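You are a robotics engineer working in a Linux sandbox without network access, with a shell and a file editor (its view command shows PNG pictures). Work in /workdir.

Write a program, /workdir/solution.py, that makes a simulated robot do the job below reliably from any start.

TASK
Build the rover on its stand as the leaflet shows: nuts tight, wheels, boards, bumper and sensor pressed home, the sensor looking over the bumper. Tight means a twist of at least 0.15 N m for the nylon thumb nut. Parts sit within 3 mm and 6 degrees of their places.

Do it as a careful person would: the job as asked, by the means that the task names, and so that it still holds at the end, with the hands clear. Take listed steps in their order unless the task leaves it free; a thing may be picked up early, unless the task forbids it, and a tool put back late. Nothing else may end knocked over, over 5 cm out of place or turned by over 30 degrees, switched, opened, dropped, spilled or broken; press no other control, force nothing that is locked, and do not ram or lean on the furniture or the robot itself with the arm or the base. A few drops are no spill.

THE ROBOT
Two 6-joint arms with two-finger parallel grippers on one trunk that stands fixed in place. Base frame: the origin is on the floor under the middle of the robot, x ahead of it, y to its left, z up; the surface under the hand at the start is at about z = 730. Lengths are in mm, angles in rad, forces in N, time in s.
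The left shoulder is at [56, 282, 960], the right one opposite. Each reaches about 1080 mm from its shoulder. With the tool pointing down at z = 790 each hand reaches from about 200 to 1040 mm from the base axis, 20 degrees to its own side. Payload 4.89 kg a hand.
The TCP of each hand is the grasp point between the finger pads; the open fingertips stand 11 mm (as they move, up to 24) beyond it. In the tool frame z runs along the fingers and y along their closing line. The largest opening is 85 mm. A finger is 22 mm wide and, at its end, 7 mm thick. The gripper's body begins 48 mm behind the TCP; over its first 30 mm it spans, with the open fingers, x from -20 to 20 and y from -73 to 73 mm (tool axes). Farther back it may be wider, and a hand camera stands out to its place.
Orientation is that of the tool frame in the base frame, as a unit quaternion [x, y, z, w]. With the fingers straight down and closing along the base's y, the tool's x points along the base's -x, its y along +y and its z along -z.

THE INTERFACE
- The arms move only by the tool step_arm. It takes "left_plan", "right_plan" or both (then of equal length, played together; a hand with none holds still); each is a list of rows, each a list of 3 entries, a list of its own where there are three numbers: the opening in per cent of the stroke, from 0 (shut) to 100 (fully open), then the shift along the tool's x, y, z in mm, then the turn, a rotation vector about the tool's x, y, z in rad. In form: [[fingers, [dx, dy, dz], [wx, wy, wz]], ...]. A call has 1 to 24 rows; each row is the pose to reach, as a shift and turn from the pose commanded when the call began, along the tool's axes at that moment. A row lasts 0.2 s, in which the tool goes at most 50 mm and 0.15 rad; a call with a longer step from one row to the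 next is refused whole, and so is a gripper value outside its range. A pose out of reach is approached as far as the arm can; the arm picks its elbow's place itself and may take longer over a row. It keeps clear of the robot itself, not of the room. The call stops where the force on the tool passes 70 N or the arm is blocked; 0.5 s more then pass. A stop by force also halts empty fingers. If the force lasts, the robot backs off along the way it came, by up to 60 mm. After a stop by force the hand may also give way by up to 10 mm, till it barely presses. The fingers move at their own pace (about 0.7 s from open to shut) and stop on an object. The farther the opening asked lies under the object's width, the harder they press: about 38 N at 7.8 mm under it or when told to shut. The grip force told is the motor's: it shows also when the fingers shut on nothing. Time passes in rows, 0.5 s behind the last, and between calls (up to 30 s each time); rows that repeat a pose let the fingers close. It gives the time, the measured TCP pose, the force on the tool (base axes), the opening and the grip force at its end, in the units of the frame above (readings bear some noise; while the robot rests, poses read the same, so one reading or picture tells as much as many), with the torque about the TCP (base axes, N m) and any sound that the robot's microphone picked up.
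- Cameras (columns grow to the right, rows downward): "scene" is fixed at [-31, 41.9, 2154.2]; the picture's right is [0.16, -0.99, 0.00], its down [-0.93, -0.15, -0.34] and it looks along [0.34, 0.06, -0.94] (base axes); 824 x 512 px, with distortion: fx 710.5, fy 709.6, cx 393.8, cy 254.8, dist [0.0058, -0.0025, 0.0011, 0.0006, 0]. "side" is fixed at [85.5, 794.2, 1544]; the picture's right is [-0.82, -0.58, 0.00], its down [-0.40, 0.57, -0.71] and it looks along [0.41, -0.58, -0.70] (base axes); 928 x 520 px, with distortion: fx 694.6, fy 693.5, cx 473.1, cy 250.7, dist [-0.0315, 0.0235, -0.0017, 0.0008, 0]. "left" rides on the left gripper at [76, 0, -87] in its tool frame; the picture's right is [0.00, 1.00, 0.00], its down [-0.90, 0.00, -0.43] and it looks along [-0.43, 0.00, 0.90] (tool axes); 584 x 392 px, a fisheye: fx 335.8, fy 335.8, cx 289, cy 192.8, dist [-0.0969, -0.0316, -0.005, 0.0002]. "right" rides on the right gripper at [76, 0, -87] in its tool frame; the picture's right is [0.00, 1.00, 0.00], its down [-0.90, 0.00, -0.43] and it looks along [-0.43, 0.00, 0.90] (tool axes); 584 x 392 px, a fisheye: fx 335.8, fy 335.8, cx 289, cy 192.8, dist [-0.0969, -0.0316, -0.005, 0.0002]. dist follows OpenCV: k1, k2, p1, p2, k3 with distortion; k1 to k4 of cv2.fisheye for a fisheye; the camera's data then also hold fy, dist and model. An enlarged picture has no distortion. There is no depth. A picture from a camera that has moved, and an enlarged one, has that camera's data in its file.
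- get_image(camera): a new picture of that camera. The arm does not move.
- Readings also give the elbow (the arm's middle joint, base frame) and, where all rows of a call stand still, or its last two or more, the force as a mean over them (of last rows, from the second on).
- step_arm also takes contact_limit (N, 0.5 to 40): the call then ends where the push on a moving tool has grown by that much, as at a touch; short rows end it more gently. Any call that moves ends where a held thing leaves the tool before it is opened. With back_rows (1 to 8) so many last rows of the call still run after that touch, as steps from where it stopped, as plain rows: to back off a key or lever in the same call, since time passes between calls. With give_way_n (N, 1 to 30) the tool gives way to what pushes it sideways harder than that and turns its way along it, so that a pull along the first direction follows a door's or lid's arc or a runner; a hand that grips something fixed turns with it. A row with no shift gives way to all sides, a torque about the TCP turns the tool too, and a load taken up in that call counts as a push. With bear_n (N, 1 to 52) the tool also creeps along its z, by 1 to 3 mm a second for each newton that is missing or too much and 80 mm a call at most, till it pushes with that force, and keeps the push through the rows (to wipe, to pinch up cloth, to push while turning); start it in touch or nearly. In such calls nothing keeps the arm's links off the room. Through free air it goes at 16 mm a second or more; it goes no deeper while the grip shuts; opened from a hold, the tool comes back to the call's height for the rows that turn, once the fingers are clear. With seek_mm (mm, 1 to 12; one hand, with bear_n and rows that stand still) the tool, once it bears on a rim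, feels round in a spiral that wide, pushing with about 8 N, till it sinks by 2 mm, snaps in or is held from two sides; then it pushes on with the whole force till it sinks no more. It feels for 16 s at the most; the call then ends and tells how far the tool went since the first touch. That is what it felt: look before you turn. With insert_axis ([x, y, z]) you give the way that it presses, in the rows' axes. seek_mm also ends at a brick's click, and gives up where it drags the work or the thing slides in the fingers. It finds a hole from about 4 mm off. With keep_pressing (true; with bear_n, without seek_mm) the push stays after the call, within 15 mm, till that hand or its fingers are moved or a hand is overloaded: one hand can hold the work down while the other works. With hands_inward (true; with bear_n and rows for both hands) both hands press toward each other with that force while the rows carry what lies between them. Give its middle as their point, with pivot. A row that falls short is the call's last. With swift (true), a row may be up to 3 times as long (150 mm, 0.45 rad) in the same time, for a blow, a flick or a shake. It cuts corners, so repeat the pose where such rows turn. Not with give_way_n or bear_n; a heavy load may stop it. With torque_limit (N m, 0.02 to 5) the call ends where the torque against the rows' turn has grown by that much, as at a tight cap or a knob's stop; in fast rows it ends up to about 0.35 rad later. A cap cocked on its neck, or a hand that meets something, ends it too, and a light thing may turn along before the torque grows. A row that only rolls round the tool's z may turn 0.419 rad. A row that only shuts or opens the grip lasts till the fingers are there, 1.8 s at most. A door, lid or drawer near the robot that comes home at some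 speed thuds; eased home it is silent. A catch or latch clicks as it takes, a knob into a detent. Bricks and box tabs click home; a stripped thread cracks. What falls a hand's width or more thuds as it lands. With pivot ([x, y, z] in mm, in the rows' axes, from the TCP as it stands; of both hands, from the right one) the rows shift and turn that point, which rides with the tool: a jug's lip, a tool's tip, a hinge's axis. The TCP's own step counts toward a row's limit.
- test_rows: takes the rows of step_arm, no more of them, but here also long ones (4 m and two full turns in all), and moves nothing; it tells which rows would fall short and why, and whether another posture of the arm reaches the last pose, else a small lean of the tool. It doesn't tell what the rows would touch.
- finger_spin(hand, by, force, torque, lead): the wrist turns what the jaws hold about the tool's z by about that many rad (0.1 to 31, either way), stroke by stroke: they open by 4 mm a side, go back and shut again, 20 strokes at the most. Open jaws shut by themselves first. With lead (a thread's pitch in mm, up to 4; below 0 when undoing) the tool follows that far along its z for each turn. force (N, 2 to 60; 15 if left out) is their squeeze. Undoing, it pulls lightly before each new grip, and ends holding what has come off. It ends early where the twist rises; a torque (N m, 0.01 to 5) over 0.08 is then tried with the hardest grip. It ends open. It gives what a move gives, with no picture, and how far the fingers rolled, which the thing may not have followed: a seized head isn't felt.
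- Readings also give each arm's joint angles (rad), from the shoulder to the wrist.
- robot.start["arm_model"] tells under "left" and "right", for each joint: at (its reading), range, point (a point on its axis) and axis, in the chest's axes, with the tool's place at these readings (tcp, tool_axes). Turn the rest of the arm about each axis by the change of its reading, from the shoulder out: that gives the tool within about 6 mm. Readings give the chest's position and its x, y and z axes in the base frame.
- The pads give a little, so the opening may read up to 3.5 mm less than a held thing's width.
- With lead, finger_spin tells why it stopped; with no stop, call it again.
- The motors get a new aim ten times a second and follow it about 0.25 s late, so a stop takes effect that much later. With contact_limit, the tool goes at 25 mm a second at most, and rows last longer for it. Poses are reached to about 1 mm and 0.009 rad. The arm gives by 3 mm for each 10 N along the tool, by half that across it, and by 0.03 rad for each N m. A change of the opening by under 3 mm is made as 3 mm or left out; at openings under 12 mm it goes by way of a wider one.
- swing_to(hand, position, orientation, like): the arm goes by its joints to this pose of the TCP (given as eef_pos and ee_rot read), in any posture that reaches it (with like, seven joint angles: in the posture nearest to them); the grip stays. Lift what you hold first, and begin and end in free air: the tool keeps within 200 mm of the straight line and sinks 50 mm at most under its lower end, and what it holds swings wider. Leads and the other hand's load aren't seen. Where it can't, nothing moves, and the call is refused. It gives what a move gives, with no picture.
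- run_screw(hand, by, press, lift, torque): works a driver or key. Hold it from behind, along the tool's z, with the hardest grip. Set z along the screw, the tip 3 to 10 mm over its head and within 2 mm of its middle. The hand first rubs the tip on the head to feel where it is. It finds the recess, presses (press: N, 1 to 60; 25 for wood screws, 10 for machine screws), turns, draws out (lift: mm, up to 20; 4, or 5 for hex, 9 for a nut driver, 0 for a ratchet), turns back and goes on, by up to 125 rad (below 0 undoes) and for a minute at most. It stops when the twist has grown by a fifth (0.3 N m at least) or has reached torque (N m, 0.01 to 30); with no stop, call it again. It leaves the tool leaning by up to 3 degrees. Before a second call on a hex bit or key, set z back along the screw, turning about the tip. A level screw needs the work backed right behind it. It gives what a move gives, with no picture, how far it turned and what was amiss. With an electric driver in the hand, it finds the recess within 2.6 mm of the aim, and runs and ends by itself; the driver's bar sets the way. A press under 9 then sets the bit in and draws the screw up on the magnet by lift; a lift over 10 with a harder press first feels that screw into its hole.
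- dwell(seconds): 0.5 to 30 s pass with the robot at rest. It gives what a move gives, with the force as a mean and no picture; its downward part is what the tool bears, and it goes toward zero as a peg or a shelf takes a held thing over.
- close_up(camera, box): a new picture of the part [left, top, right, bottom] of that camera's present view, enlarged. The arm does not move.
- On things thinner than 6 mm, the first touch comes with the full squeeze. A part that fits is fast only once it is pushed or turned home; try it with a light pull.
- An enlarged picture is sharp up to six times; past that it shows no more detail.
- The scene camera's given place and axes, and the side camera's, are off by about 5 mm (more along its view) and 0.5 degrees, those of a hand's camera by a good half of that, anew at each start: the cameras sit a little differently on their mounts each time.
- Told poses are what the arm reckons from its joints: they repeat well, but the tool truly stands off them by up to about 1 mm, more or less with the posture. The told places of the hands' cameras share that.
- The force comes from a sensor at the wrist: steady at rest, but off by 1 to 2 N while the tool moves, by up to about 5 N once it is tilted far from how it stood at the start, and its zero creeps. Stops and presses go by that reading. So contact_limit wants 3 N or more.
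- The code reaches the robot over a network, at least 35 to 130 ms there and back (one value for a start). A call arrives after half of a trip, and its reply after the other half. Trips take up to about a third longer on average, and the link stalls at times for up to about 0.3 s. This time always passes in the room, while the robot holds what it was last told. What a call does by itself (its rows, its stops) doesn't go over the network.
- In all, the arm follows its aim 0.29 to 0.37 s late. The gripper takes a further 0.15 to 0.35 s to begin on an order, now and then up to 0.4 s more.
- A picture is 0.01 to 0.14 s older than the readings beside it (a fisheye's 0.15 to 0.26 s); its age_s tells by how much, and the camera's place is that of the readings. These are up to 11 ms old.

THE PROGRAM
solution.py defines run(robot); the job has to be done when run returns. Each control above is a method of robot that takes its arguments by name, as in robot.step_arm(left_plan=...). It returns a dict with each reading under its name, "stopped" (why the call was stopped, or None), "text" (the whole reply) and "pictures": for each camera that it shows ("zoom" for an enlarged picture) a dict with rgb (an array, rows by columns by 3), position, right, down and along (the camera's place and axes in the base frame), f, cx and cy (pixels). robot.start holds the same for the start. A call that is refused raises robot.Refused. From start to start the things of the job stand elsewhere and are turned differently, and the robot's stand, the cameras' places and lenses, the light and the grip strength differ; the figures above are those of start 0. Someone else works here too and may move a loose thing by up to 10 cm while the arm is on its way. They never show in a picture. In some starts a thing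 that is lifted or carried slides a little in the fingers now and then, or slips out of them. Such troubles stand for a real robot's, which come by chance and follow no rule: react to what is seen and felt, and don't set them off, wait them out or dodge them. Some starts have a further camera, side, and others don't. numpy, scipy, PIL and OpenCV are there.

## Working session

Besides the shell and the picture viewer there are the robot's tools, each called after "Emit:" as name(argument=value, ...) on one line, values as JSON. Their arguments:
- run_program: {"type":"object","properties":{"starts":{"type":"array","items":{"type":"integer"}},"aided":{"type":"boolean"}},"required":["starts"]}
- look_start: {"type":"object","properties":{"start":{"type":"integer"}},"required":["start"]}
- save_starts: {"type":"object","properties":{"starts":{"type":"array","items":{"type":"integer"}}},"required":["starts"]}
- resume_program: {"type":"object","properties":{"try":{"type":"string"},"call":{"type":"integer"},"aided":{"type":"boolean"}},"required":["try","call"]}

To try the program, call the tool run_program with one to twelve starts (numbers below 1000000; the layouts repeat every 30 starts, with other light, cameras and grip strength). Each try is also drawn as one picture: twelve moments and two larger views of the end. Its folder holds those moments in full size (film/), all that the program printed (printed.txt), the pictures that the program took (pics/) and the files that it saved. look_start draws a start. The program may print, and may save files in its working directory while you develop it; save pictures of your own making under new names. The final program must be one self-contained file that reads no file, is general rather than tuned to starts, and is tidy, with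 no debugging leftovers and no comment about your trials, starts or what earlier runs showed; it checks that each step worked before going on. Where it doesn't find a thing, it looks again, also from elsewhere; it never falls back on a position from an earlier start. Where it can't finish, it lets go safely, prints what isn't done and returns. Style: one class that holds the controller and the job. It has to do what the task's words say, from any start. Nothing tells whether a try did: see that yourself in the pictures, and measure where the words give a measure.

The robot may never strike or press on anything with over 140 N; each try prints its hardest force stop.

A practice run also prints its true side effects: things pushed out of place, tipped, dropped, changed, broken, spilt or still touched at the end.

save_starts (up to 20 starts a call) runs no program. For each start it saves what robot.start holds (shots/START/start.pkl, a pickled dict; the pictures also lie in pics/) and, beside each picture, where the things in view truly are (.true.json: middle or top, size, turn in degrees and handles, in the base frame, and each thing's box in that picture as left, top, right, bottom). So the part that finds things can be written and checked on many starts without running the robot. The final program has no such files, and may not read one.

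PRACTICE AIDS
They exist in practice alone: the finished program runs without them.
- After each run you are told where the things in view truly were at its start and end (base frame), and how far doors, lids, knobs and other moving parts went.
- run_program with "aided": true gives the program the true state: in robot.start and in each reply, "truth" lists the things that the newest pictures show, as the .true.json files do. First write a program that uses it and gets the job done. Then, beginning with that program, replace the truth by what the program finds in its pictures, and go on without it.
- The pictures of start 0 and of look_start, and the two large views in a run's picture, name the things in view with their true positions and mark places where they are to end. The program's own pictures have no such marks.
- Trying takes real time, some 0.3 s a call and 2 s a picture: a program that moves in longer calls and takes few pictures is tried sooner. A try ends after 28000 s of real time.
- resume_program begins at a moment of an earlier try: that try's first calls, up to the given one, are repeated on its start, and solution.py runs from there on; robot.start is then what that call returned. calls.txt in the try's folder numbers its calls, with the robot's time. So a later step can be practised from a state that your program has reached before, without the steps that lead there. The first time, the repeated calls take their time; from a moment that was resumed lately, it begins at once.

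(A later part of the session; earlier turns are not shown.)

Emit:
run_program(starts=[56,57,58,59,60,61,62,63,64,65,66,67])

```text
start 56: the program ran to its end; ended at 2055 s after 1026 calls; force stops 0; side effects: none; picture: runs/032_start56/film.png
truly, at the start (base frame, mm): battery pack middle [451.0, -156.0, 751.0], turned 86.0 degrees; gear motor middle [455.0, 419.0, 741.0], turned 8.0 degrees; gear motor middle [490.0, 280.0, 757.0], turned -7.0 degrees; gear motor middle [687.0, 373.0, 757.0], turned 118.0 degrees; gear motor middle [752.0, 257.0, 746.0], turned 80.0 degrees; top deck middle [608.0, 190.0, 749.0], turned -92.0 degrees; head servo middle [451.0, 86.0, 758.0], turned -27.0 degrees; rover wheel middle [474.0, -240.0, 751.0], turned -90.0 degrees; rover wheel middle [439.0, -319.0, 751.0], turned 91.0 degrees; rover wheel middle [592.0, -207.0, 751.0], turned -55.0 degrees; rover wheel middle [566.0, -332.0, 751.0], turned -90.0 degrees; nylon thumb nut middle [421.0, 335.0, 748.0], turned -170.0 degrees; nylon thumb nut middle [525.0, 102.0, 748.0], turned 42.0 degrees; drive controller middle [640.0, -300.0, 748.0], turned -47.0 degrees; motor driver board middle [728.0, -351.0, 746.0], turned 45.0 degrees; remote receiver middle [695.0, -227.0, 750.0], turned 1.0 degrees
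truly, at the end (base frame, mm): battery pack middle [589.0, -15.0, 784.0], turned 86.0 degrees; gear motor middle [550.0, 39.0, 785.0], turned -4.0 degrees; gear motor middle [635.0, 34.0, 785.0], turned 177.0 degrees; gear motor middle [628.0, -71.0, 785.0], turned 176.0 degrees; gear motor middle [542.0, -65.0, 785.0], turned -4.0 degrees; top deck middle [589.0, -16.0, 805.0], turned -94.0 degrees; head servo middle [549.0, -13.0, 817.0], turned -94.0 degrees; rover wheel middle [530.0, 58.0, 785.0], turned 176.0 degrees; rover wheel middle [657.0, 49.0, 785.0], turned -3.0 degrees; rover wheel middle [648.0, -89.0, 785.0], turned -4.0 degrees; rover wheel middle [520.0, -80.0, 785.0], turned -4.0 degrees; nylon thumb nut middle [517.0, -11.0, 807.0], turned 140.0 degrees; nylon thumb nut middle [661.0, -21.0, 807.0], turned -164.0 degrees; drive controller middle [593.0, -16.0, 806.0], turned -94.0 degrees; motor driver board middle [636.0, 10.0, 811.0], turned -94.0 degrees; remote receiver middle [634.0, -50.0, 809.0], turned -94.0 degrees
Trouble: what looked like the motor driver is something else
The rover is built.

start 57: the program ran to its end; ended at 1898 s after 845 calls; force stops 0; side effects: none; picture: runs/032_start57/film.png
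truly, at the start (base frame, mm): battery pack middle [685.0, -197.0, 751.0], turned -179.0 degrees; gear motor middle [516.0, 377.0, 757.0], turned -153.0 degrees; gear motor middle [588.0, 333.0, 757.0], turned -108.0 degrees; gear motor middle [677.0, 413.0, 746.0], turned -31.0 degrees; gear motor middle [760.0, 345.0, 757.0], turned -156.0 degrees; top deck middle [642.0, 190.0, 749.0], turned -165.0 degrees; head servo middle [409.0, 63.0, 736.0], turned -67.0 degrees; rover wheel middle [524.0, -240.0, 751.0], turned -90.0 degrees; rover wheel middle [491.0, -346.0, 751.0], turned 108.0 degrees; rover wheel middle [616.0, -240.0, 751.0], turned -90.0 degrees; rover wheel middle [598.0, -148.0, 751.0], turned -130.0 degrees; nylon thumb nut middle [451.0, 220.0, 748.0], turned 43.0 degrees; nylon thumb nut middle [453.0, 129.0, 748.0], turned 56.0 degrees; drive controller middle [780.0, -336.0, 742.0], turned 137.0 degrees; motor driver board middle [747.0, -260.0, 752.0], turned 168.0 degrees; remote receiver middle [698.0, -126.0, 750.0], turned -129.0 degrees
truly, at the end (base frame, mm): battery pack middle [641.0, -15.0, 784.0], turned 89.0 degrees; gear motor middle [600.0, 39.0, 785.0], turned -1.0 degrees; gear motor middle [686.0, 37.0, 785.0], turned 179.0 degrees; gear motor middle [598.0, -67.0, 785.0], turned -1.0 degrees; gear motor middle [684.0, -69.0, 785.0], turned 179.0 degrees; top deck middle [642.0, -15.0, 805.0], turned -92.0 degrees; head servo middle [602.0, -14.0, 817.0], turned -93.0 degrees; rover wheel middle [580.0, 56.0, 785.0], turned -2.0 degrees; rover wheel middle [707.0, 53.0, 785.0], turned -1.0 degrees; rover wheel middle [704.0, -86.0, 785.0], turned -1.0 degrees; rover wheel middle [576.0, -83.0, 785.0], turned -1.0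 degrees; nylon thumb nut middle [714.0, -17.0, 807.0], turned -87.0 degrees; nylon thumb nut middle [570.0, -13.0, 807.0], turned -12.0 degrees; drive controller middle [646.0, -15.0, 806.0], turned -92.0 degrees; motor driver board middle [688.0, 13.0, 811.0], turned -92.0 degrees; remote receiver middle [688.0, -48.0, 809.0], turned -92.0 degrees
The rover is built.

start 58: the program ran to its end; ended at 1920 s after 882 calls; force stops 0; side effects: none; picture: runs/032_start58/film.png
truly, at the start (base frame, mm): battery pack middle [574.0, -19.0, 751.0], turned -172.0 degrees; gear motor middle [670.0, 413.0, 757.0], turned 36.0 degrees; gear motor middle [877.0, 444.0, 756.0], turned -146.0 degrees; gear motor middle [530.0, 346.0, 754.0], turned -115.0 degrees; gear motor middle [898.0, 373.0, 746.0], turned -103.0 degrees; top deck middle [758.0, 290.0, 749.0], turned -92.0 degrees; head servo middle [708.0, 185.0, 758.0], turned 162.0 degrees; rover wheel middle [623.0, -140.0, 751.0], turned -90.0 degrees; rover wheel middle [623.0, -232.0, 751.0], turned -90.0 degrees; rover wheel middle [715.0, -140.0, 751.0], turned -90.0 degrees; rover wheel middle [715.0, -232.0, 751.0], turned -90.0 degrees; nylon thumb nut middle [534.0, 435.0, 741.0], turned -4.0 degrees; nylon thumb nut middle [544.0, 240.0, 748.0], turned -127.0 degrees; drive controller middle [803.0, -67.0, 748.0], turned 70.0 degrees; motor driver board middle [892.0, -222.0, 741.0], turned -52.0 degrees; remote receiver middle [819.0, -167.0, 750.0], turned -5.0 degrees
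truly, at the end (base frame, mm): battery pack middle [741.0, 86.0, 784.0], turned -92.0 degrees; gear motor middle [697.0, 34.0, 785.0], turned -1.0 degrees; gear motor middle [700.0, 140.0, 785.0], turned -2.0 degrees; gear motor middle [786.0, 137.0, 785.0], turned 179.0 degrees; gear motor middle [783.0, 32.0, 785.0], turned 178.0 degrees; top deck middle [742.0, 86.0, 805.0], turned -92.0 degrees; head servo middle [703.0, 87.0, 817.0], turned -92.0 degrees; rover wheel middle [808.0, 153.0, 785.0], turned 179.0 degrees; rover wheel middle [680.0, 157.0, 785.0], turned 178.0 degrees; rover wheel middle [804.0, 15.0, 785.0], turned 178.0 degrees; rover wheel middle [676.0, 18.0, 785.0], turned 179.0 degrees; nylon thumb nut middle [670.0, 88.0, 807.0], turned 60.0 degrees; nylon thumb nut middle [814.0, 84.0, 807.0], turned -123.0 degrees; drive controller middle [746.0, 85.0, 806.0], turned -92.0 degrees; motor driver board middle [788.0, 114.0, 811.0], turned -92.0 degrees; remote receiver middle [788.0, 53.0, 809.0], turned -92.0 degrees
The rover is built.

start 59: the program ran to its end; ended at 477 s after 265 calls; force stops 0; side effects: none; picture: runs/032_start59/film.png
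truly, at the start (base frame, mm): battery pack middle [513.0, -124.0, 751.0], turned 114.0 degrees; gear motor middle [687.0, 476.0, 754.0], turned 20.0 degrees; gear motor middle [648.0, 404.0, 757.0], turned -18.0 degrees; gear motor middle [398.0, 441.0, 757.0], turned -68.0 degrees; gear motor middle [556.0, 417.0, 757.0], turned -27.0 degrees; top deck middle [558.0, 290.0, 749.0], turned -92.0 degrees; head servo middle [349.0, -2.0, 758.0], turned -149.0 degrees; rover wheel middle [412.0, -66.0, 751.0], turned -78.0 degrees; rover wheel middle [388.0, -242.0, 751.0], turned -58.0 degrees; rover wheel middle [603.0, -42.0, 751.0], turned 97.0 degrees; rover wheel middle [494.0, -229.0, 751.0], turned 92.0 degrees; nylon thumb nut middle [387.0, 376.0, 748.0], turned -64.0 degrees; nylon thumb nut middle [573.0, 202.0, 748.0], turned 150.0 degrees; drive controller middle [576.0, -217.0, 748.0], turned -47.0 degrees; motor driver board middle [649.0, -230.0, 752.0], turned -68.0 degrees; remote receiver middle [705.0, -217.0, 739.0], turned 174.0 degrees
truly, at the end (base frame, mm): battery pack middle [538.0, 84.0, 784.0], turned -90.0 degrees; gear motor middle [581.0, 136.0, 785.0], turned 180.0 degrees; gear motor middle [648.0, 404.0, 757.0], turned -18.0 degrees; gear motor middle [398.0, 441.0, 757.0], turned -68.0 degrees; gear motor middle [496.0, 32.0, 785.0], turned 0.0 degrees; top deck middle [558.0, 290.0, 749.0], turned -92.0 degrees; head servo middle [349.0, -2.0, 758.0], turned -149.0 degrees; rover wheel middle [412.0, -66.0, 751.0], turned -78.0 degrees; rover wheel middle [388.0, -242.0, 751.0], turned -58.0 degrees; rover wheel middle [603.0, -42.0, 751.0], turned 97.0 degrees; rover wheel middle [494.0, -229.0, 751.0], turned 92.0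 degrees; nylon thumb nut middle [387.0, 376.0, 748.0], turned -64.0 degrees; nylon thumb nut middle [573.0, 202.0, 748.0], turned 150.0 degrees; drive controller middle [576.0, -217.0, 748.0], turned -47.0 degrees; motor driver board middle [649.0, -230.0, 752.0], turned -68.0 degrees; remote receiver middle [705.0, -217.0, 739.0], turned 174.0 degrees
it fell far short)
Trouble: the left arm was stopped (it fell far short)
Trouble: the left arm was stopped (it fell far short)
Trouble: the left arm was stopped (it fell far short)
Trouble: the left arm was stopped (it fell far short)
Trouble: the left arm was stopped (it fell far short)
Trouble: the left arm was stopped (it fell far short)
Trouble: the left arm was stopped (it fell far short)
Trouble: the left arm was stopped (it fell far short)
Trouble: the left arm was stopped (it fell far short)
Trouble: the left arm was stopped (it fell far short)
Trouble: the left arm was stopped (it fell far short)
Trouble: the left arm was stopped (it fell far short)
Trouble: the left arm was stopped (it fell far short)
Trouble: the left arm was stopped (it fell far short)
Trouble: the left arm was stopped (it fell far short)
Trouble: the left arm was stopped (it fell far short)
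Trouble: the left arm was stopped (it fell far short)
Trouble: the left arm was stopped (it fell far short)
Stopped: too much has gone wrong
Trouble: the left arm was stopped (it fell far short)
Trouble: the left arm was stopped (it fell far short)
Trouble: the left arm was stopped (it fell far short)
Trouble: the left arm was stopped (it fell far short)
Trouble: the left arm was stopped (it fell far short)
Trouble: the left arm was stopped (it fell far short)
Trouble: the left arm was stopped (it fell far short)
Trouble: the left arm was stopped (it fell far short)
Trouble: the left arm was stopped (it fell far short)
Trouble: the left arm was stopped (it fell far short)
Trouble: the left arm was stopped (it fell far short)
Trouble: the left arm was stopped (it fell far short)
Trouble: the left arm was stopped (it fell far short)
Trouble: the left arm was stopped (it fell far short)
Trouble: the left arm was stopped (it fell far short)
Trouble: the left arm was stopped (it fell far short)
Trouble: the left arm was stopped (it fell far short)
Trouble: the left arm was stopped (it fell far short)
Trouble: the left arm was stopped (it fell far short)
Trouble: the left arm was stopped (it fell far short)
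Trouble: the left arm was stopped (it fell far short)
Trouble: the left arm was stopped (it fell far short)
Trouble: the left arm was stopped (it fell far short)
Trouble: the left arm was stopped (it fell far short)
Trouble: the left arm was stopped (it fell far short)
Not done: motor, motor, wheel, wheel, wheel, wheel, deck, nut, nut, controller, receiver, motor driver, servo, sensor, bumper

start 60: the program ran to its end; ended at 1821 s after 842 calls; force stops 0; side effects: none; picture: runs/032_start60/film.png
truly, at the start (base frame, mm): battery pack middle [489.0, -57.0, 751.0], turned -86.0 degrees; gear motor middle [435.0, 454.0, 757.0], turned -87.0 degrees; gear motor middle [634.0, 395.0, 757.0], turned 94.0 degrees; gear motor middle [512.0, 404.0, 757.0], turned 136.0 degrees; gear motor middle [650.0, 520.0, 741.0], turned -171.0 degrees; top deck middle [608.0, 290.0, 749.0], turned -92.0 degrees; head servo middle [621.0, 197.0, 758.0], turned 40.0 degrees; rover wheel middle [449.0, -120.0, 751.0], turned 2.0 degrees; rover wheel middle [473.0, -232.0, 751.0], turned -90.0 degrees; rover wheel middle [565.0, -140.0, 751.0], turned -90.0 degrees; rover wheel middle [552.0, -214.0, 751.0], turned -84.0 degrees; nylon thumb nut middle [732.0, 428.0, 737.0], turned 147.0 degrees; nylon thumb nut middle [384.0, 81.0, 739.0], turned 109.0 degrees; drive controller middle [682.0, -236.0, 748.0], turned -20.0 degrees; motor driver board middle [685.0, -31.0, 752.0], turned 26.0 degrees; remote receiver middle [702.0, -137.0, 750.0], turned -1.0 degrees
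truly, at the end (base frame, mm): battery pack middle [588.0, 89.0, 784.0], turned 87.0 degrees; gear motor middle [542.0, 39.0, 785.0], turned -3.0 degrees; gear motor middle [548.0, 144.0, 785.0], turned -4.0 degrees; gear motor middle [628.0, 34.0, 785.0], turned 176.0 degrees; gear motor middle [634.0, 138.0, 785.0], turned 177.0 degrees; top deck middle [587.0, 89.0, 805.0], turned -93.0 degrees; head servo middle [547.0, 91.0, 817.0], turned -93.0 degrees; rover wheel middle [648.0, 16.0, 785.0], turned 176.0 degrees; rover wheel middle [656.0, 154.0, 785.0], turned 177.0 degrees; rover wheel middle [520.0, 23.0, 785.0], turned -3.0 degrees; rover wheel middle [528.0, 161.0, 785.0], turned 177.0 degrees; nylon thumb nut middle [660.0, 84.0, 807.0], turned -147.0 degrees; nylon thumb nut middle [516.0, 93.0, 807.0], turned 83.0 degrees; drive controller middle [591.0, 89.0, 806.0], turned -93.0 degrees; motor driver board middle [634.0, 117.0, 811.0], turned -94.0 degrees; remote receiver middle [633.0, 56.0, 809.0], turned -93.0 degrees
The rover is built.

start 61: the program ran to its end; ended at 2147 s after 963 calls; force stops 0; side effects: none; picture: runs/032_start61/film.png
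truly, at the start (base frame, mm): battery pack middle [609.0, -205.0, 751.0], turned -106.0 degrees; gear motor middle [508.0, 305.0, 757.0], turned 60.0 degrees; gear motor middle [637.0, 326.0, 757.0], turned 153.0 degrees; gear motor middle [510.0, 175.0, 757.0], turned 73.0 degrees; gear motor middle [429.0, 293.0, 754.0], turned 171.0 degrees; top deck middle [658.0, 140.0, 749.0], turned -92.0 degrees; head servo middle [519.0, 95.0, 758.0], turned 53.0 degrees; rover wheel middle [730.0, -223.0, 751.0], turned -5.0 degrees; rover wheel middle [524.0, -382.0, 751.0], turned -90.0 degrees; rover wheel middle [482.0, -207.0, 751.0], turned 81.0 degrees; rover wheel middle [632.0, -366.0, 751.0], turned 106.0 degrees; nylon thumb nut middle [455.0, 168.0, 748.0], turned -124.0 degrees; nylon thumb nut middle [628.0, 46.0, 748.0], turned -175.0 degrees; drive controller middle [803.0, -387.0, 737.0], turned -169.0 degrees; motor driver board middle [710.0, -404.0, 752.0], turned -98.0 degrees; remote receiver middle [603.0, -294.0, 750.0], turned 25.0 degrees
truly, at the end (base frame, mm): battery pack middle [644.0, -63.0, 784.0], turned 91.0 degrees; gear motor middle [602.0, -116.0, 785.0], turned 1.0 degrees; gear motor middle [601.0, -11.0, 785.0], turned 0.0 degrees; gear motor middle [688.0, -115.0, 785.0], turned -179.0 degrees; gear motor middle [686.0, -10.0, 785.0], turned -179.0 degrees; top deck middle [645.0, -64.0, 805.0], turned -89.0 degrees; head servo middle [605.0, -64.0, 817.0], turned -90.0 degrees; rover wheel middle [579.0, 5.0, 785.0], turned 0.0 degrees; rover wheel middle [707.0, 7.0, 785.0], turned -179.0 degrees; rover wheel middle [581.0, -133.0, 785.0], turned 1.0 degrees; rover wheel middle [709.0, -132.0, 785.0], turned 1.0 degrees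; nylon thumb nut middle [716.0, -63.0, 807.0], turned 138.0 degrees; nylon thumb nut middle [572.0, -64.0, 807.0], turned 54.0 degrees; drive controller middle [649.0, -63.0, 806.0], turned -89.0 degrees; motor driver board middle [689.0, -33.0, 811.0], turned -89.0 degrees; remote receiver middle [692.0, -94.0, 809.0], turned -89.0 degrees
Trouble: the battery slipped out of the fingers
Trouble: the wheel slipped out of the fingers
The rover is built.

start 62: the program ran to its end; ended at 2323 s after 1089 calls; force stops 0; side effects: none; picture: runs/032_start62/film.png
truly, at the start (base frame, mm): battery pack middle [572.0, -204.0, 751.0], turned 26.0 degrees; gear motor middle [635.0, 366.0, 752.0], turned -121.0 degrees; gear motor middle [509.0, 238.0, 757.0], turned 110.0 degrees; gear motor middle [447.0, 293.0, 757.0], turned -95.0 degrees; gear motor middle [595.0, 275.0, 757.0], turned 0.0 degrees; top deck middle [658.0, 140.0, 749.0], turned -92.0 degrees; head servo middle [422.0, -54.0, 736.0], turned 116.0 degrees; rover wheel middle [471.0, -310.0, 751.0], turned 139.0 degrees; rover wheel middle [521.0, -404.0, 751.0], turned 162.0 degrees; rover wheel middle [660.0, -270.0, 751.0], turned 43.0 degrees; rover wheel middle [616.0, -382.0, 751.0], turned -90.0 degrees; nylon thumb nut middle [572.0, 369.0, 737.0], turned 124.0 degrees; nylon thumb nut middle [476.0, 63.0, 748.0], turned 131.0 degrees; drive controller middle [706.0, -385.0, 748.0], turned -90.0 degrees; motor driver board middle [644.0, -184.0, 752.0], turned -113.0 degrees; remote receiver middle [759.0, -353.0, 750.0], turned 34.0 degrees
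truly, at the end (base frame, mm): battery pack middle [643.0, -67.0, 784.0], turned 89.0 degrees; gear motor middle [686.0, -120.0, 785.0], turned 179.0 degrees; gear motor middle [601.0, -13.0, 785.0], turned -1.0 degrees; gear motor middle [600.0, -119.0, 785.0], turned -1.0 degrees; gear motor middle [687.0, -14.0, 785.0], turned 179.0 degrees; top deck middle [644.0, -67.0, 805.0], turned -91.0 degrees; head servo middle [605.0, -67.0, 817.0], turned -91.0 degrees; rover wheel middle [580.0, 3.0, 785.0], turned -1.0 degrees; rover wheel middle [708.0, 2.0, 785.0], turned -1.0 degrees; rover wheel middle [579.0, -135.0, 785.0], turned 179.0 degrees; rover wheel middle [707.0, -136.0, 785.0], turned -1.0 degrees; nylon thumb nut middle [715.0, -67.0, 807.0], turned -76.0 degrees; nylon thumb nut middle [571.0, -66.0, 807.0], turned 70.0 degrees; drive controller middle [648.0, -67.0, 806.0], turned -91.0 degrees; motor driver board middle [690.0, -38.0, 811.0], turned -91.0 degrees; remote receiver middle [691.0, -99.0, 809.0], turned -91.0 degrees
Trouble: the battery isn't where it was
Trouble: the battery has been moved
Trouble: the receiver isn't home
Trouble: the receiver slipped out of the fingers
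Trouble: the servo slipped out of the fingers
The rover is built.

start 63: the program ran to its end; ended at 1838 s after 855 calls; force stops 0; side effects: none; picture: runs/032_start63/film.png
truly, at the start (base frame, mm): battery pack middle [529.0, -155.0, 751.0], turned -86.0 degrees; gear motor middle [515.0, 399.0, 754.0], turned 46.0 degrees; gear motor middle [582.0, 293.0, 757.0], turned -92.0 degrees; gear motor middle [469.0, 235.0, 757.0], turned 122.0 degrees; gear motor middle [640.0, 399.0, 754.0], turned -132.0 degrees; top deck middle [658.0, 190.0, 749.0], turned -92.0 degrees; head servo middle [701.0, 90.0, 758.0], turned 105.0 degrees; rover wheel middle [511.0, -227.0, 751.0], turned 145.0 degrees; rover wheel middle [524.0, -332.0, 751.0], turned -90.0 degrees; rover wheel middle [616.0, -240.0, 751.0], turned -90.0 degrees; rover wheel middle [616.0, -332.0, 751.0], turned -90.0 degrees; nylon thumb nut middle [578.0, 395.0, 739.0], turned 32.0 degrees; nylon thumb nut middle [448.0, 66.0, 748.0], turned 153.0 degrees; drive controller middle [695.0, -275.0, 748.0], turned -116.0 degrees; motor driver board middle [646.0, -163.0, 752.0], turned -122.0 degrees; remote receiver middle [734.0, -175.0, 750.0], turned 26.0 degrees
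truly, at the end (base frame, mm): battery pack middle [642.0, -13.0, 784.0], turned -90.0 degrees; gear motor middle [686.0, -65.0, 785.0], turned -180.0 degrees; gear motor middle [600.0, -66.0, 785.0], turned 0.0 degrees; gear motor middle [599.0, 40.0, 785.0], turned 0.0 degrees; gear motor middle [686.0, 40.0, 785.0], turned -180.0 degrees; top deck middle [643.0, -13.0, 805.0], turned -89.0 degrees; head servo middle [603.0, -13.0, 817.0], turned -90.0 degrees; rover wheel middle [578.0, 56.0, 785.0], turned 0.0 degrees; rover wheel middle [579.0, -83.0, 785.0], turned 0.0 degrees; rover wheel middle [707.0, -82.0, 785.0], turned -180.0 degrees; rover wheel middle [707.0, 56.0, 785.0], turned 0.0 degrees; nylon thumb nut middle [715.0, -13.0, 807.0], turned 33.0 degrees; nylon thumb nut middle [571.0, -13.0, 807.0], turned -49.0 degrees; drive controller middle [647.0, -13.0, 806.0], turned -89.0 degrees; motor driver board middle [688.0, 18.0, 811.0], turned -89.0 degrees; remote receiver middle [690.0, -43.0, 809.0], turned -89.0 degrees
The rover is built.

start 64: the program ran to its end; ended at 1847 s after 895 calls; force stops 0; side effects: none; picture: runs/032_start64/film.png
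truly, at the start (base frame, mm): battery pack middle [523.0, -49.0, 751.0], turned 94.0 degrees; gear motor middle [486.0, 324.0, 756.0], turned 180.0 degrees; gear motor middle [812.0, 386.0, 757.0], turned 53.0 degrees; gear motor middle [536.0, 422.0, 757.0], turned -124.0 degrees; gear motor middle [664.0, 450.0, 754.0], turned -42.0 degrees; top deck middle [708.0, 240.0, 749.0], turned -92.0 degrees; head servo middle [537.0, 157.0, 758.0], turned -5.0 degrees; rover wheel middle [528.0, -146.0, 751.0], turned -10.0 degrees; rover wheel middle [567.0, -243.0, 751.0], turned -150.0 degrees; rover wheel middle [653.0, -149.0, 751.0], turned -37.0 degrees; rover wheel middle [665.0, -282.0, 751.0], turned -90.0 degrees; nylon thumb nut middle [495.0, 260.0, 748.0], turned -5.0 degrees; nylon thumb nut middle [677.0, 126.0, 748.0], turned 1.0 degrees; drive controller middle [742.0, -232.0, 748.0], turned -162.0 degrees; motor driver board middle [844.0, -279.0, 742.0], turned 169.0 degrees; remote receiver middle [736.0, -133.0, 750.0], turned 130.0 degrees
truly, at the end (base frame, mm): battery pack middle [692.0, 36.0, 784.0], turned 90.0 degrees; gear motor middle [735.0, -17.0, 785.0], turned 180.0 degrees; gear motor middle [649.0, -17.0, 785.0], turned 0.0 degrees; gear motor middle [736.0, 88.0, 785.0], turned 180.0 degrees; gear motor middle [649.0, 88.0, 785.0], turned 0.0 degrees; top deck middle [692.0, 36.0, 805.0], turned -90.0 degrees; head servo middle [652.0, 36.0, 817.0], turned -89.0 degrees; rover wheel middle [757.0, 104.0, 785.0], turned 180.0 degrees; rover wheel middle [628.0, -34.0, 785.0], turned 0.0 degrees; rover wheel middle [628.0, 105.0, 785.0], turned 180.0 degrees; rover wheel middle [756.0, -34.0, 785.0], turned 180.0 degrees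; nylon thumb nut middle [764.0, 35.0, 807.0], turned -146.0 degrees; nylon thumb nut middle [620.0, 36.0, 807.0], turned -160.0 degrees; drive controller middle [696.0, 36.0, 806.0], turned -90.0 degrees; motor driver board middle [737.0, 66.0, 811.0], turned -89.0 degrees; remote receiver middle [739.0, 5.0, 809.0], turned -90.0 degrees
Trouble: the fingers didn't close on the nut
Trouble: the nut has been moved
The rover is built.

start 65: the program ran to its end; ended at 1864 s after 879 calls; force stops 0; side effects: none; picture: runs/032_start65/film.png
truly, at the start (base frame, mm): battery pack middle [600.0, -88.0, 751.0], turned 54.0 degrees; gear motor middle [577.0, 467.0, 746.0], turned -171.0 degrees; gear motor middle [806.0, 421.0, 757.0], turned -124.0 degrees; gear motor middle [703.0, 375.0, 757.0], turned -173.0 degrees; gear motor middle [479.0, 400.0, 753.0], turned 109.0 degrees; top deck middle [709.0, 240.0, 749.0], turned -92.0 degrees; head servo middle [645.0, 151.0, 758.0], turned -97.0 degrees; rover wheel middle [574.0, -190.0, 751.0], turned -90.0 degrees; rover wheel middle [544.0, -280.0, 751.0], turned -169.0 degrees; rover wheel middle [692.0, -136.0, 751.0], turned 92.0 degrees; rover wheel middle [666.0, -282.0, 751.0], turned -90.0 degrees; nylon thumb nut middle [475.0, 326.0, 737.0], turned 166.0 degrees; nylon thumb nut middle [518.0, 231.0, 748.0], turned -81.0 degrees; drive controller middle [742.0, -302.0, 748.0], turned -163.0 degrees; motor driver board middle [788.0, -219.0, 752.0], turned -44.0 degrees; remote receiver middle [782.0, -162.0, 750.0], turned 48.0 degrees
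truly, at the end (base frame, mm): battery pack middle [692.0, 35.0, 784.0], turned -90.0 degrees; gear motor middle [650.0, 88.0, 785.0], turned -1.0 degrees; gear motor middle [649.0, -17.0, 785.0], turned -1.0 degrees; gear motor middle [737.0, 88.0, 785.0], turned 179.0 degrees; gear motor middle [736.0, -17.0, 785.0], turned 179.0 degrees; top deck middle [693.0, 35.0, 805.0], turned -91.0 degrees; head servo middle [654.0, 36.0, 817.0], turned -90.0 degrees; rover wheel middle [758.0, 104.0, 785.0], turned 180.0 degrees; rover wheel middle [629.0, 105.0, 785.0], turned -1.0 degrees; rover wheel middle [756.0, -34.0, 785.0], turned 179.0 degrees; rover wheel middle [628.0, -33.0, 785.0], turned -1.0 degrees; nylon thumb nut middle [765.0, 35.0, 807.0], turned -110.0 degrees; nylon thumb nut middle [621.0, 36.0, 807.0], turned 88.0 degrees; drive controller middle [697.0, 35.0, 806.0], turned -91.0 degrees; motor driver board middle [739.0, 64.0, 811.0], turned -90.0 degrees; remote receiver middle [740.0, 3.0, 809.0], turned -91.0 degrees
Trouble: the wheel slipped out of the fingers
Trouble: the motor driver slipped out of the fingers
The rover is built.

start 66: the program ran to its end; ended at 1953 s after 897 calls; force stops 0; side effects: none; picture: runs/032_start66/film.png
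truly, at the start (base frame, mm): battery pack middle [505.0, -102.0, 751.0], turned 127.0 degrees; gear motor middle [455.0, 435.0, 757.0], turned 106.0 degrees; gear motor middle [447.0, 236.0, 757.0], turned -139.0 degrees; gear motor middle [725.0, 322.0, 757.0], turned -1.0 degrees; gear motor middle [536.0, 403.0, 757.0], turned -146.0 degrees; top deck middle [658.0, 240.0, 749.0], turned -92.0 degrees; head servo middle [444.0, -17.0, 758.0], turned -4.0 degrees; rover wheel middle [475.0, -199.0, 751.0], turned -35.0 degrees; rover wheel middle [523.0, -282.0, 751.0], turned -90.0 degrees; rover wheel middle [633.0, -172.0, 751.0], turned -179.0 degrees; rover wheel middle [655.0, -293.0, 751.0], turned -124.0 degrees; nylon thumb nut middle [755.0, 454.0, 737.0], turned -105.0 degrees; nylon thumb nut middle [551.0, 147.0, 748.0], turned 77.0 degrees; drive controller middle [804.0, -267.0, 737.0], turned -70.0 degrees; motor driver board middle [737.0, -131.0, 752.0], turned 113.0 degrees; remote receiver middle [643.0, -228.0, 750.0], turned -85.0 degrees
truly, at the end (base frame, mm): battery pack middle [643.0, 35.0, 784.0], turned 91.0 degrees; gear motor middle [687.0, -16.0, 785.0], turned -179.0 degrees; gear motor middle [601.0, -18.0, 785.0], turned 1.0 degrees; gear motor middle [685.0, 89.0, 785.0], turned -179.0 degrees; gear motor middle [599.0, 88.0, 785.0], turned 1.0 degrees; top deck middle [643.0, 36.0, 805.0], turned -89.0 degrees; head servo middle [603.0, 34.0, 817.0], turned -89.0 degrees; rover wheel middle [578.0, 104.0, 785.0], turned -179.0 degrees; rover wheel middle [706.0, 106.0, 785.0], turned -179.0 degrees; rover wheel middle [708.0, -32.0, 785.0], turned 1.0 degrees; rover wheel middle [580.0, -35.0, 785.0], turned 1.0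 degrees; nylon thumb nut middle [571.0, 35.0, 807.0], turned -8.0 degrees; nylon thumb nut middle [715.0, 37.0, 807.0], turned -56.0 degrees; drive controller middle [647.0, 36.0, 806.0], turned -88.0 degrees; motor driver board middle [687.0, 67.0, 811.0], turned -88.0 degrees; remote receiver middle [691.0, 6.0, 809.0], turned -89.0 degrees
Trouble: the motor isn't where it was
Trouble: the motor has been moved
Trouble: the servo has been moved
The rover is built.

start 67: the program ran to its end; ended at 2099 s after 970 calls; force stops 0; side effects: none; picture: runs/032_start67/film.png
truly, at the start (base frame, mm): battery pack middle [489.0, -50.0, 751.0], turned 119.0 degrees; gear motor middle [691.0, 437.0, 757.0], turned 30.0 degrees; gear motor middle [508.0, 394.0, 757.0], turned -92.0 degrees; gear motor middle [416.0, 443.0, 757.0], turned 105.0 degrees; gear motor middle [586.0, 498.0, 755.0], turned 80.0 degrees; top deck middle [609.0, 290.0, 749.0], turned -92.0 degrees; head servo middle [396.0, 202.0, 758.0], turned 63.0 degrees; rover wheel middle [752.0, -175.0, 740.0], turned 151.0 degrees; rover wheel middle [487.0, -214.0, 751.0], turned -37.0 degrees; rover wheel middle [566.0, -140.0, 751.0], turned -90.0 degrees; rover wheel middle [566.0, -232.0, 751.0], turned -90.0 degrees; nylon thumb nut middle [384.0, 371.0, 739.0], turned 29.0 degrees; nylon thumb nut middle [381.0, 62.0, 741.0], turned 103.0 degrees; drive controller middle [656.0, -235.0, 748.0], turned -90.0 degrees; motor driver board middle [569.0, -30.0, 752.0], turned 156.0 degrees; remote receiver middle [656.0, -22.0, 750.0], turned 85.0 degrees
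truly, at the end (base frame, mm): battery pack middle [593.0, 86.0, 784.0], turned -92.0 degrees; gear motor middle [548.0, 35.0, 785.0], turned -2.0 degrees; gear motor middle [637.0, 137.0, 785.0], turned 178.0 degrees; gear motor middle [551.0, 140.0, 785.0], turned -2.0 degrees; gear motor middle [634.0, 32.0, 785.0], turned 178.0 degrees; top deck middle [593.0, 86.0, 805.0], turned -92.0 degrees; head servo middle [553.0, 88.0, 817.0], turned -92.0 degrees; rover wheel middle [531.0, 157.0, 785.0], turned 178.0 degrees; rover wheel middle [526.0, 19.0, 785.0], turned 178.0 degrees; rover wheel middle [654.0, 15.0, 785.0], turned -2.0 degrees; rover wheel middle [659.0, 153.0, 785.0], turned 178.0 degrees; nylon thumb nut middle [664.0, 84.0, 807.0], turned -132.0 degrees; nylon thumb nut middle [520.0, 89.0, 807.0], turned -58.0 degrees; drive controller middle [597.0, 86.0, 806.0], turned -92.0 degrees; motor driver board middle [639.0, 114.0, 811.0], turned -93.0 degrees; remote receiver middle [639.0, 53.0, 809.0], turned -93.0 degrees
Trouble: the motor slipped out of the fingers
Trouble: the deck slipped out of the fingers
Trouble: the motor driver slipped out of the fingers
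The rover is built.
```

```bash
cd /workdir; grep -v CHECK runs/032_start59/trace.txt | sed -n '/PLAN motor/,$p' | grep -vE "load|rover|off|\] in |pressed" | head -34 | cut -c1-250; sed -n '160,185p' runs/032_start59/calls.txt | cut -c1-200; cat t31.py
```

```text
[113 261] PLAN motor left cost 3.57 w 64.00 room 4.00 at [687. 476. 754.] z [ 0.17 -0.82 -0.55] tip [ 0.   -4.43 12.06] spot 2.00 [581. 121. 785.] [ 0.   -0.5  -0.87]
[116 272] hover motor 0.67 0.75 [-0.05 -0.22  0.33 -0.03  0.14  0.04]
[118 277] gripped 63.90 64.00 38.60 [-3.4, 0.8, 0.4]
[135 311] check motor [0.98 0.94 0.94] [-0.22 -0.17  0.1  -0.01 -0.   -0.01]
[138 319] PLAN motor left cost 3.76 w 64.00 room 4.00 at [556. 417. 758.] z [-0.39 -0.77 -0.5 ] tip [ 0.   -4.43 12.06] spot 2.00 [495.  48. 785.] [ 0.    0.5  -0.87]
[141 326] hover motor 0.81 0.95 [-0.69 -0.59  0.   -0.    0.   -0.09]
[143 331] gripped 63.90 64.00 38.90 [-2.5, 2.8, 4.0]
[160 361] check motor [1.02 0.97 0.97] [ 0.2  -0.09 -0.02  0.01 -0.01 -0.  ]
[163 372] PLAN motor left cost 4.26 w 64.00 room 4.00 at [648. 405. 758.] z [ 0.27  0.82 -0.5 ] tip [ 0.    4.43 12.06] spot 2.00 [581.  50. 786.] [ 0.    0.5  -0.87]
[164 377] STOP None [4.06 3.54]
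[166 378] hover motor 0.85 0.94 [ 0.41  0.66  0.   -0.    0.   -0.01]
[167 381] TROUBLE the arm doesn't reach the motor 
[169 383] STOP None [36.8  0. ]
[169 383] TROUBLE the left arm was stopped (it fell far short) 
[171 385] STOP None [40.  0.]
[171 385] TROUBLE the left arm was stopped (it fell far short) 
[173 387] STOP None [40.  0.]
[173 387] TROUBLE the left arm was stopped (it fell far short) 
[175 389] STOP None [40.  0.]
[175 389] TROUBLE the left arm was stopped (it fell far short) 
[177 391] STOP None [40.  0.]
[177 391] TROUBLE the left arm was stopped (it fell far short) 
[179 393] STOP None [40.  0.]
[179 393] TROUBLE the left arm was stopped (it fell far short) 
[181 395] STOP None [40.  0.]
[181 395] TROUBLE the left arm was stopped (it fell far short) 
[183 397] STOP None [40.  0.]
[183 397] TROUBLE the left arm was stopped (it fell far short) 
[185 399] STOP None [40.  0.]
[185 399] TROUBLE the left arm was stopped (it fell far short) 
[187 401] STOP None [40.  0.]
[187 401] TROUBLE the left arm was stopped (it fell far short) 
[189 403] STOP None [40.  0.]
[189 403] TROUBLE the left arm was stopped (it fell far short) 
160 361.3 s close_up
161 370.5 s step_arm
162 371.6 s dwell
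163 371.6 s close_up
164 377.4 s step_arm
165 378.4 s dwell
166 378.5 s close_up
167 381.1 s step_arm
168 382.1 s dwell
169 383.0 s step_arm
170 384.1 s dwell
171 385.0 s step_arm
172 386.0 s dwell
173 386.9 s step_arm
174 388.0 s dwell
175 388.9 s step_arm
176 389.9 s dwell
177 390.9 s step_arm
178 391.9 s dwell
179 392.8 s step_arm
180 393.9 s dwell
181 394.8 s step_arm
182 395.8 s dwell
183 396.7 s step_arm
184 397.7 s dwell
185 398.6 s step_arm
exec(open('/workdir/lib.py').read())
import glob
def info(side,tool):
    r=posture(side,tool[None]); m=np.array([1,SIDES[side],1]); w=r.places[0,0]*m; k=r.places[0,1]*m
    d=w-SHOULDER; out=np.hypot(*d[:2]); h=np.degrees(np.arctan2(d[1],d[0])+np.arcsin(134/max(out,200)))
    return h,w,k,r.margin[0]
rows=[]
for f in glob.glob('/workdir/runs/0[23][0-9]_*/views/*.pkl'):
    d=Record(**Unpick(open(f,'rb')).load()); h,w,k,m=info(d.side,d.tool); rows.append((h,f[14:-4],d.side,w.round(),k.round(),round(m,2),d.why))
rows.sort(key=lambda r:r[0])
print(len(rows))
for r in rows[:28]: print(round(r[0],1),*r[1:])
print()
for n in (428,448,468,486,506):
    d=Record(**Unpick(open(f'/workdir/runs/030_start37/views/{n:04d}.pkl','rb')).load()); print(n,*info(d.side,d.tool),d.tool[:3,3],d.tool[:3,2])
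```

```bash
cd /workdir && ls src && wc -l src/* && cat src/e_arm.py
```

```text
a_geom.py
b_parts.py
c_edges.py
d_find.py
e_arm.py
f_grasp.py
g_arms.py
h_look.py
i_scan.py
j_plan.py
k_handle.py
l_job.py
   186 src/a_geom.py
   128 src/b_parts.py
   182 src/c_edges.py
   248 src/d_find.py
   104 src/e_arm.py
   172 src/f_grasp.py
   201 src/g_arms.py
   197 src/h_look.py
   222 src/i_scan.py
   166 src/j_plan.py
   415 src/k_handle.py
   237 src/l_job.py
  2458 total
# ---------------------------------------------------------------- arm, gripper and hand camera

SIDES = {"left": 1, "right": -1}
DOWN = np.diag([-1.0, 1.0, -1.0])
SHOULDER = np.array([60.0, 420.0, 960.0])
UPPER_ARM, FOREARM, WRIST_ASIDE, WRIST_LINK, HAND_LENGTH = 425.0, 392.2, 134.0, 100.0, 242.0
JOINT_LIMITS = np.array([(-2.9, 1.08), (-1.6, 1.9), (0.3, 2.62), (-1.1, 4.45), (0.35, 2.8), (-2.98, 2.98)])
STROKE, LEAST_GAP = 85.2, 2.0


def posture(side, poses):
    """For tool poses: how far the joints stay from their limits (rad), the wrist's roll and its joints' places."""
    mirror = np.array([1, SIDES[side], 1])
    x, z = poses[:, :3, 0] * mirror, poses[:, :3, 2] * mirror
    wrist = poses[:, :3, 3] * mirror - HAND_LENGTH * z - SHOULDER
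    out = np.hypot(wrist[:, 0], wrist[:, 1])
    heading = np.arctan2(wrist[:, 1], wrist[:, 0]) + np.arcsin(WRIST_ASIDE / np.maximum(out, 200))
    ahead = np.c_[np.cos(heading), np.sin(heading), 0 * out]
    aside = np.cross(EZ, ahead)
    pitch = np.arctan2(-z[:, 2], -np.sum(z * ahead, 1))
    link = np.sin(pitch)[:, None] * ahead - np.cos(pitch)[:, None] * EZ
    knuckle = wrist - WRIST_LINK * link
    far, high = np.sum(knuckle * ahead, 1), knuckle[:, 2]
    bend = np.clip((far ** 2 + high ** 2 - UPPER_ARM ** 2 - FOREARM ** 2) / (2 * UPPER_ARM * FOREARM), -1, 1)
    elbow = np.arccos(bend)
    lean = np.arctan2(far, high) - np.arctan2(FOREARM * np.sin(elbow), UPPER_ARM + FOREARM * bend)
    roll = np.arctan2(np.sum(np.cross(link, x) * z, 1), -np.sum(link * x, 1))
    angles = np.c_[-heading, lean, elbow, lean + elbow + pitch - np.pi / 2, np.arccos(-np.sum(z * aside, 1)), roll]
    margin = np.c_[angles - JOINT_LIMITS[:, 0], JOINT_LIMITS[:, 1] - angles, (out - 270) / 200,
                   (wrist[:, 0] - 150) / 200].min(1)
    places = np.stack([wrist, knuckle, knuckle + WRIST_ASIDE * aside], 1) + SHOULDER
    return Record(margin=margin, roll=roll * SIDES[side], places=places * mirror)


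def route(side, start, end, shares):
    """Poses along a straight move, the wrist rolling the way that stays inside its range."""
    swing = Rotation.from_matrix(aligning(start[:3, 2], end[:3, 2])).as_rotvec()
    swung = Rotation.from_rotvec(swing).as_matrix() @ start[:3, :3]
    roll = math.atan2(end[:3, 0] @ swung[:, 1], end[:3, 0] @ swung[:, 0])
    first, last = posture(side, np.array([start, end])).roll
    roll += 2 * np.pi * round((first - last - roll) / (2 * np.pi))
    shares = np.asarray(shares, float)[:, None]
    poses = np.tile(np.eye(4), (len(shares), 1, 1))
    poses[:, :3, :3] = (Rotation.from_rotvec(shares * swing).as_matrix() @ start[:3, :3]
                        @ Rotation.from_rotvec(shares * roll * EZ).as_matrix())
    poses[:, :3, 3] = start[:3, 3] + shares * (end[:3, 3] - start[:3, 3])
    return poses, np.hypot(np.linalg.norm(swing), roll)


def fingertip(opening):
    """How far the fingertips stand beyond the TCP."""
    return math.sqrt(57.5 ** 2 - (37 - (STROKE - opening) / 2) ** 2) - 33


def finger_prisms(opening, gap=0.0, more=0.0):
    """The two fingers' ends in the tool frame: the room they sweep in opening by `gap` a side, grown by `more`."""
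    tip, inner, outer = fingertip(opening) + more, opening / 2 - more, opening / 2 + gap + more
    prisms = []
    for s in (1, -1):
        back = np.array([(inner + 2, tip - 7), (outer + 11, tip - 7), (outer + 13.5, tip - 12),
                         (outer + 13.5, tip - 40), (inner + 2, tip - 40)])
        prisms += [block("black", span(11 + more), (s * inner, s * (outer + 6.7)), (tip - 39, tip), 5, 1),
                   prism("black", back * (s, 1), span(7 + more), 0)]
    return prisms


def palm_prisms(opening):
    """The rest of the hand in the tool frame: links, body and camera."""
    tip, half = fingertip(opening), opening / 2
    prisms = [block("black", span(33), span(42), (-102, -58), 20), disc("black", (0, 0), 40, (-200, -100)),
              block("black", (-56, -35), span(18), (-122, -83)), block("black", (64, 100), span(20), (-118, -82)),
              block("black", (35, 70), span(10), (-135, -105))]
    for s in (1, -1):
        knuckle = np.add((half, tip), [(0, -38), (14, -38), (32, -48), (32, -57), (0, -52)])
        inner = [(half - 1, tip - 40), (half + 13, tip - 40), (22, -94), (4, -90)]
        outer = [(half + 18, tip - 50), (half + 32, tip - 50), (0.28 * half + 58, -105), (0.28 * half + 40, -105)]
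        prisms += [prism("black", np.array(outline) * (s, 1), span(wide), 0)
                   for outline, wide in ((knuckle, 14), (inner, 20), (outer, 14))]
    return prisms


@functools.cache
def gripper(opening):
    """The hand as a solid that hides things from its camera."""
    return solid(finger_prisms(opening, more=0.8) + palm_prisms(opening), 100)


@functools.cache
def gripper_points(opening):
    """Points on the fingers, closely spaced, and on the rest of the hand."""
    fingers, palm = surface(finger_prisms(opening, LEAST_GAP), 3), surface(palm_prisms(opening + 2 * LEAST_GAP), 11)
    return fingers.astype(np.float32), palm.astype(np.float32)


def lens_pixel(lens, direction):
    """Where a direction in a fisheye camera's own axes shows in its picture."""
    off = math.atan2(math.hypot(*direction[:2]), direction[2])
    radius = off * np.polyval(np.r_[lens["dist"][::-1], 1], off ** 2)
    return np.array([lens["cx"], lens["cy"]]) + lens["f"] * radius * direction[:2] / (math.hypot(*direction[:2]) + 1e-9)


def camera_pose(picture):
    axes = np.column_stack([picture["right"], picture["down"], picture["along"]])
    return frame(picture["position"], Rotation.from_matrix(axes).as_matrix())
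```

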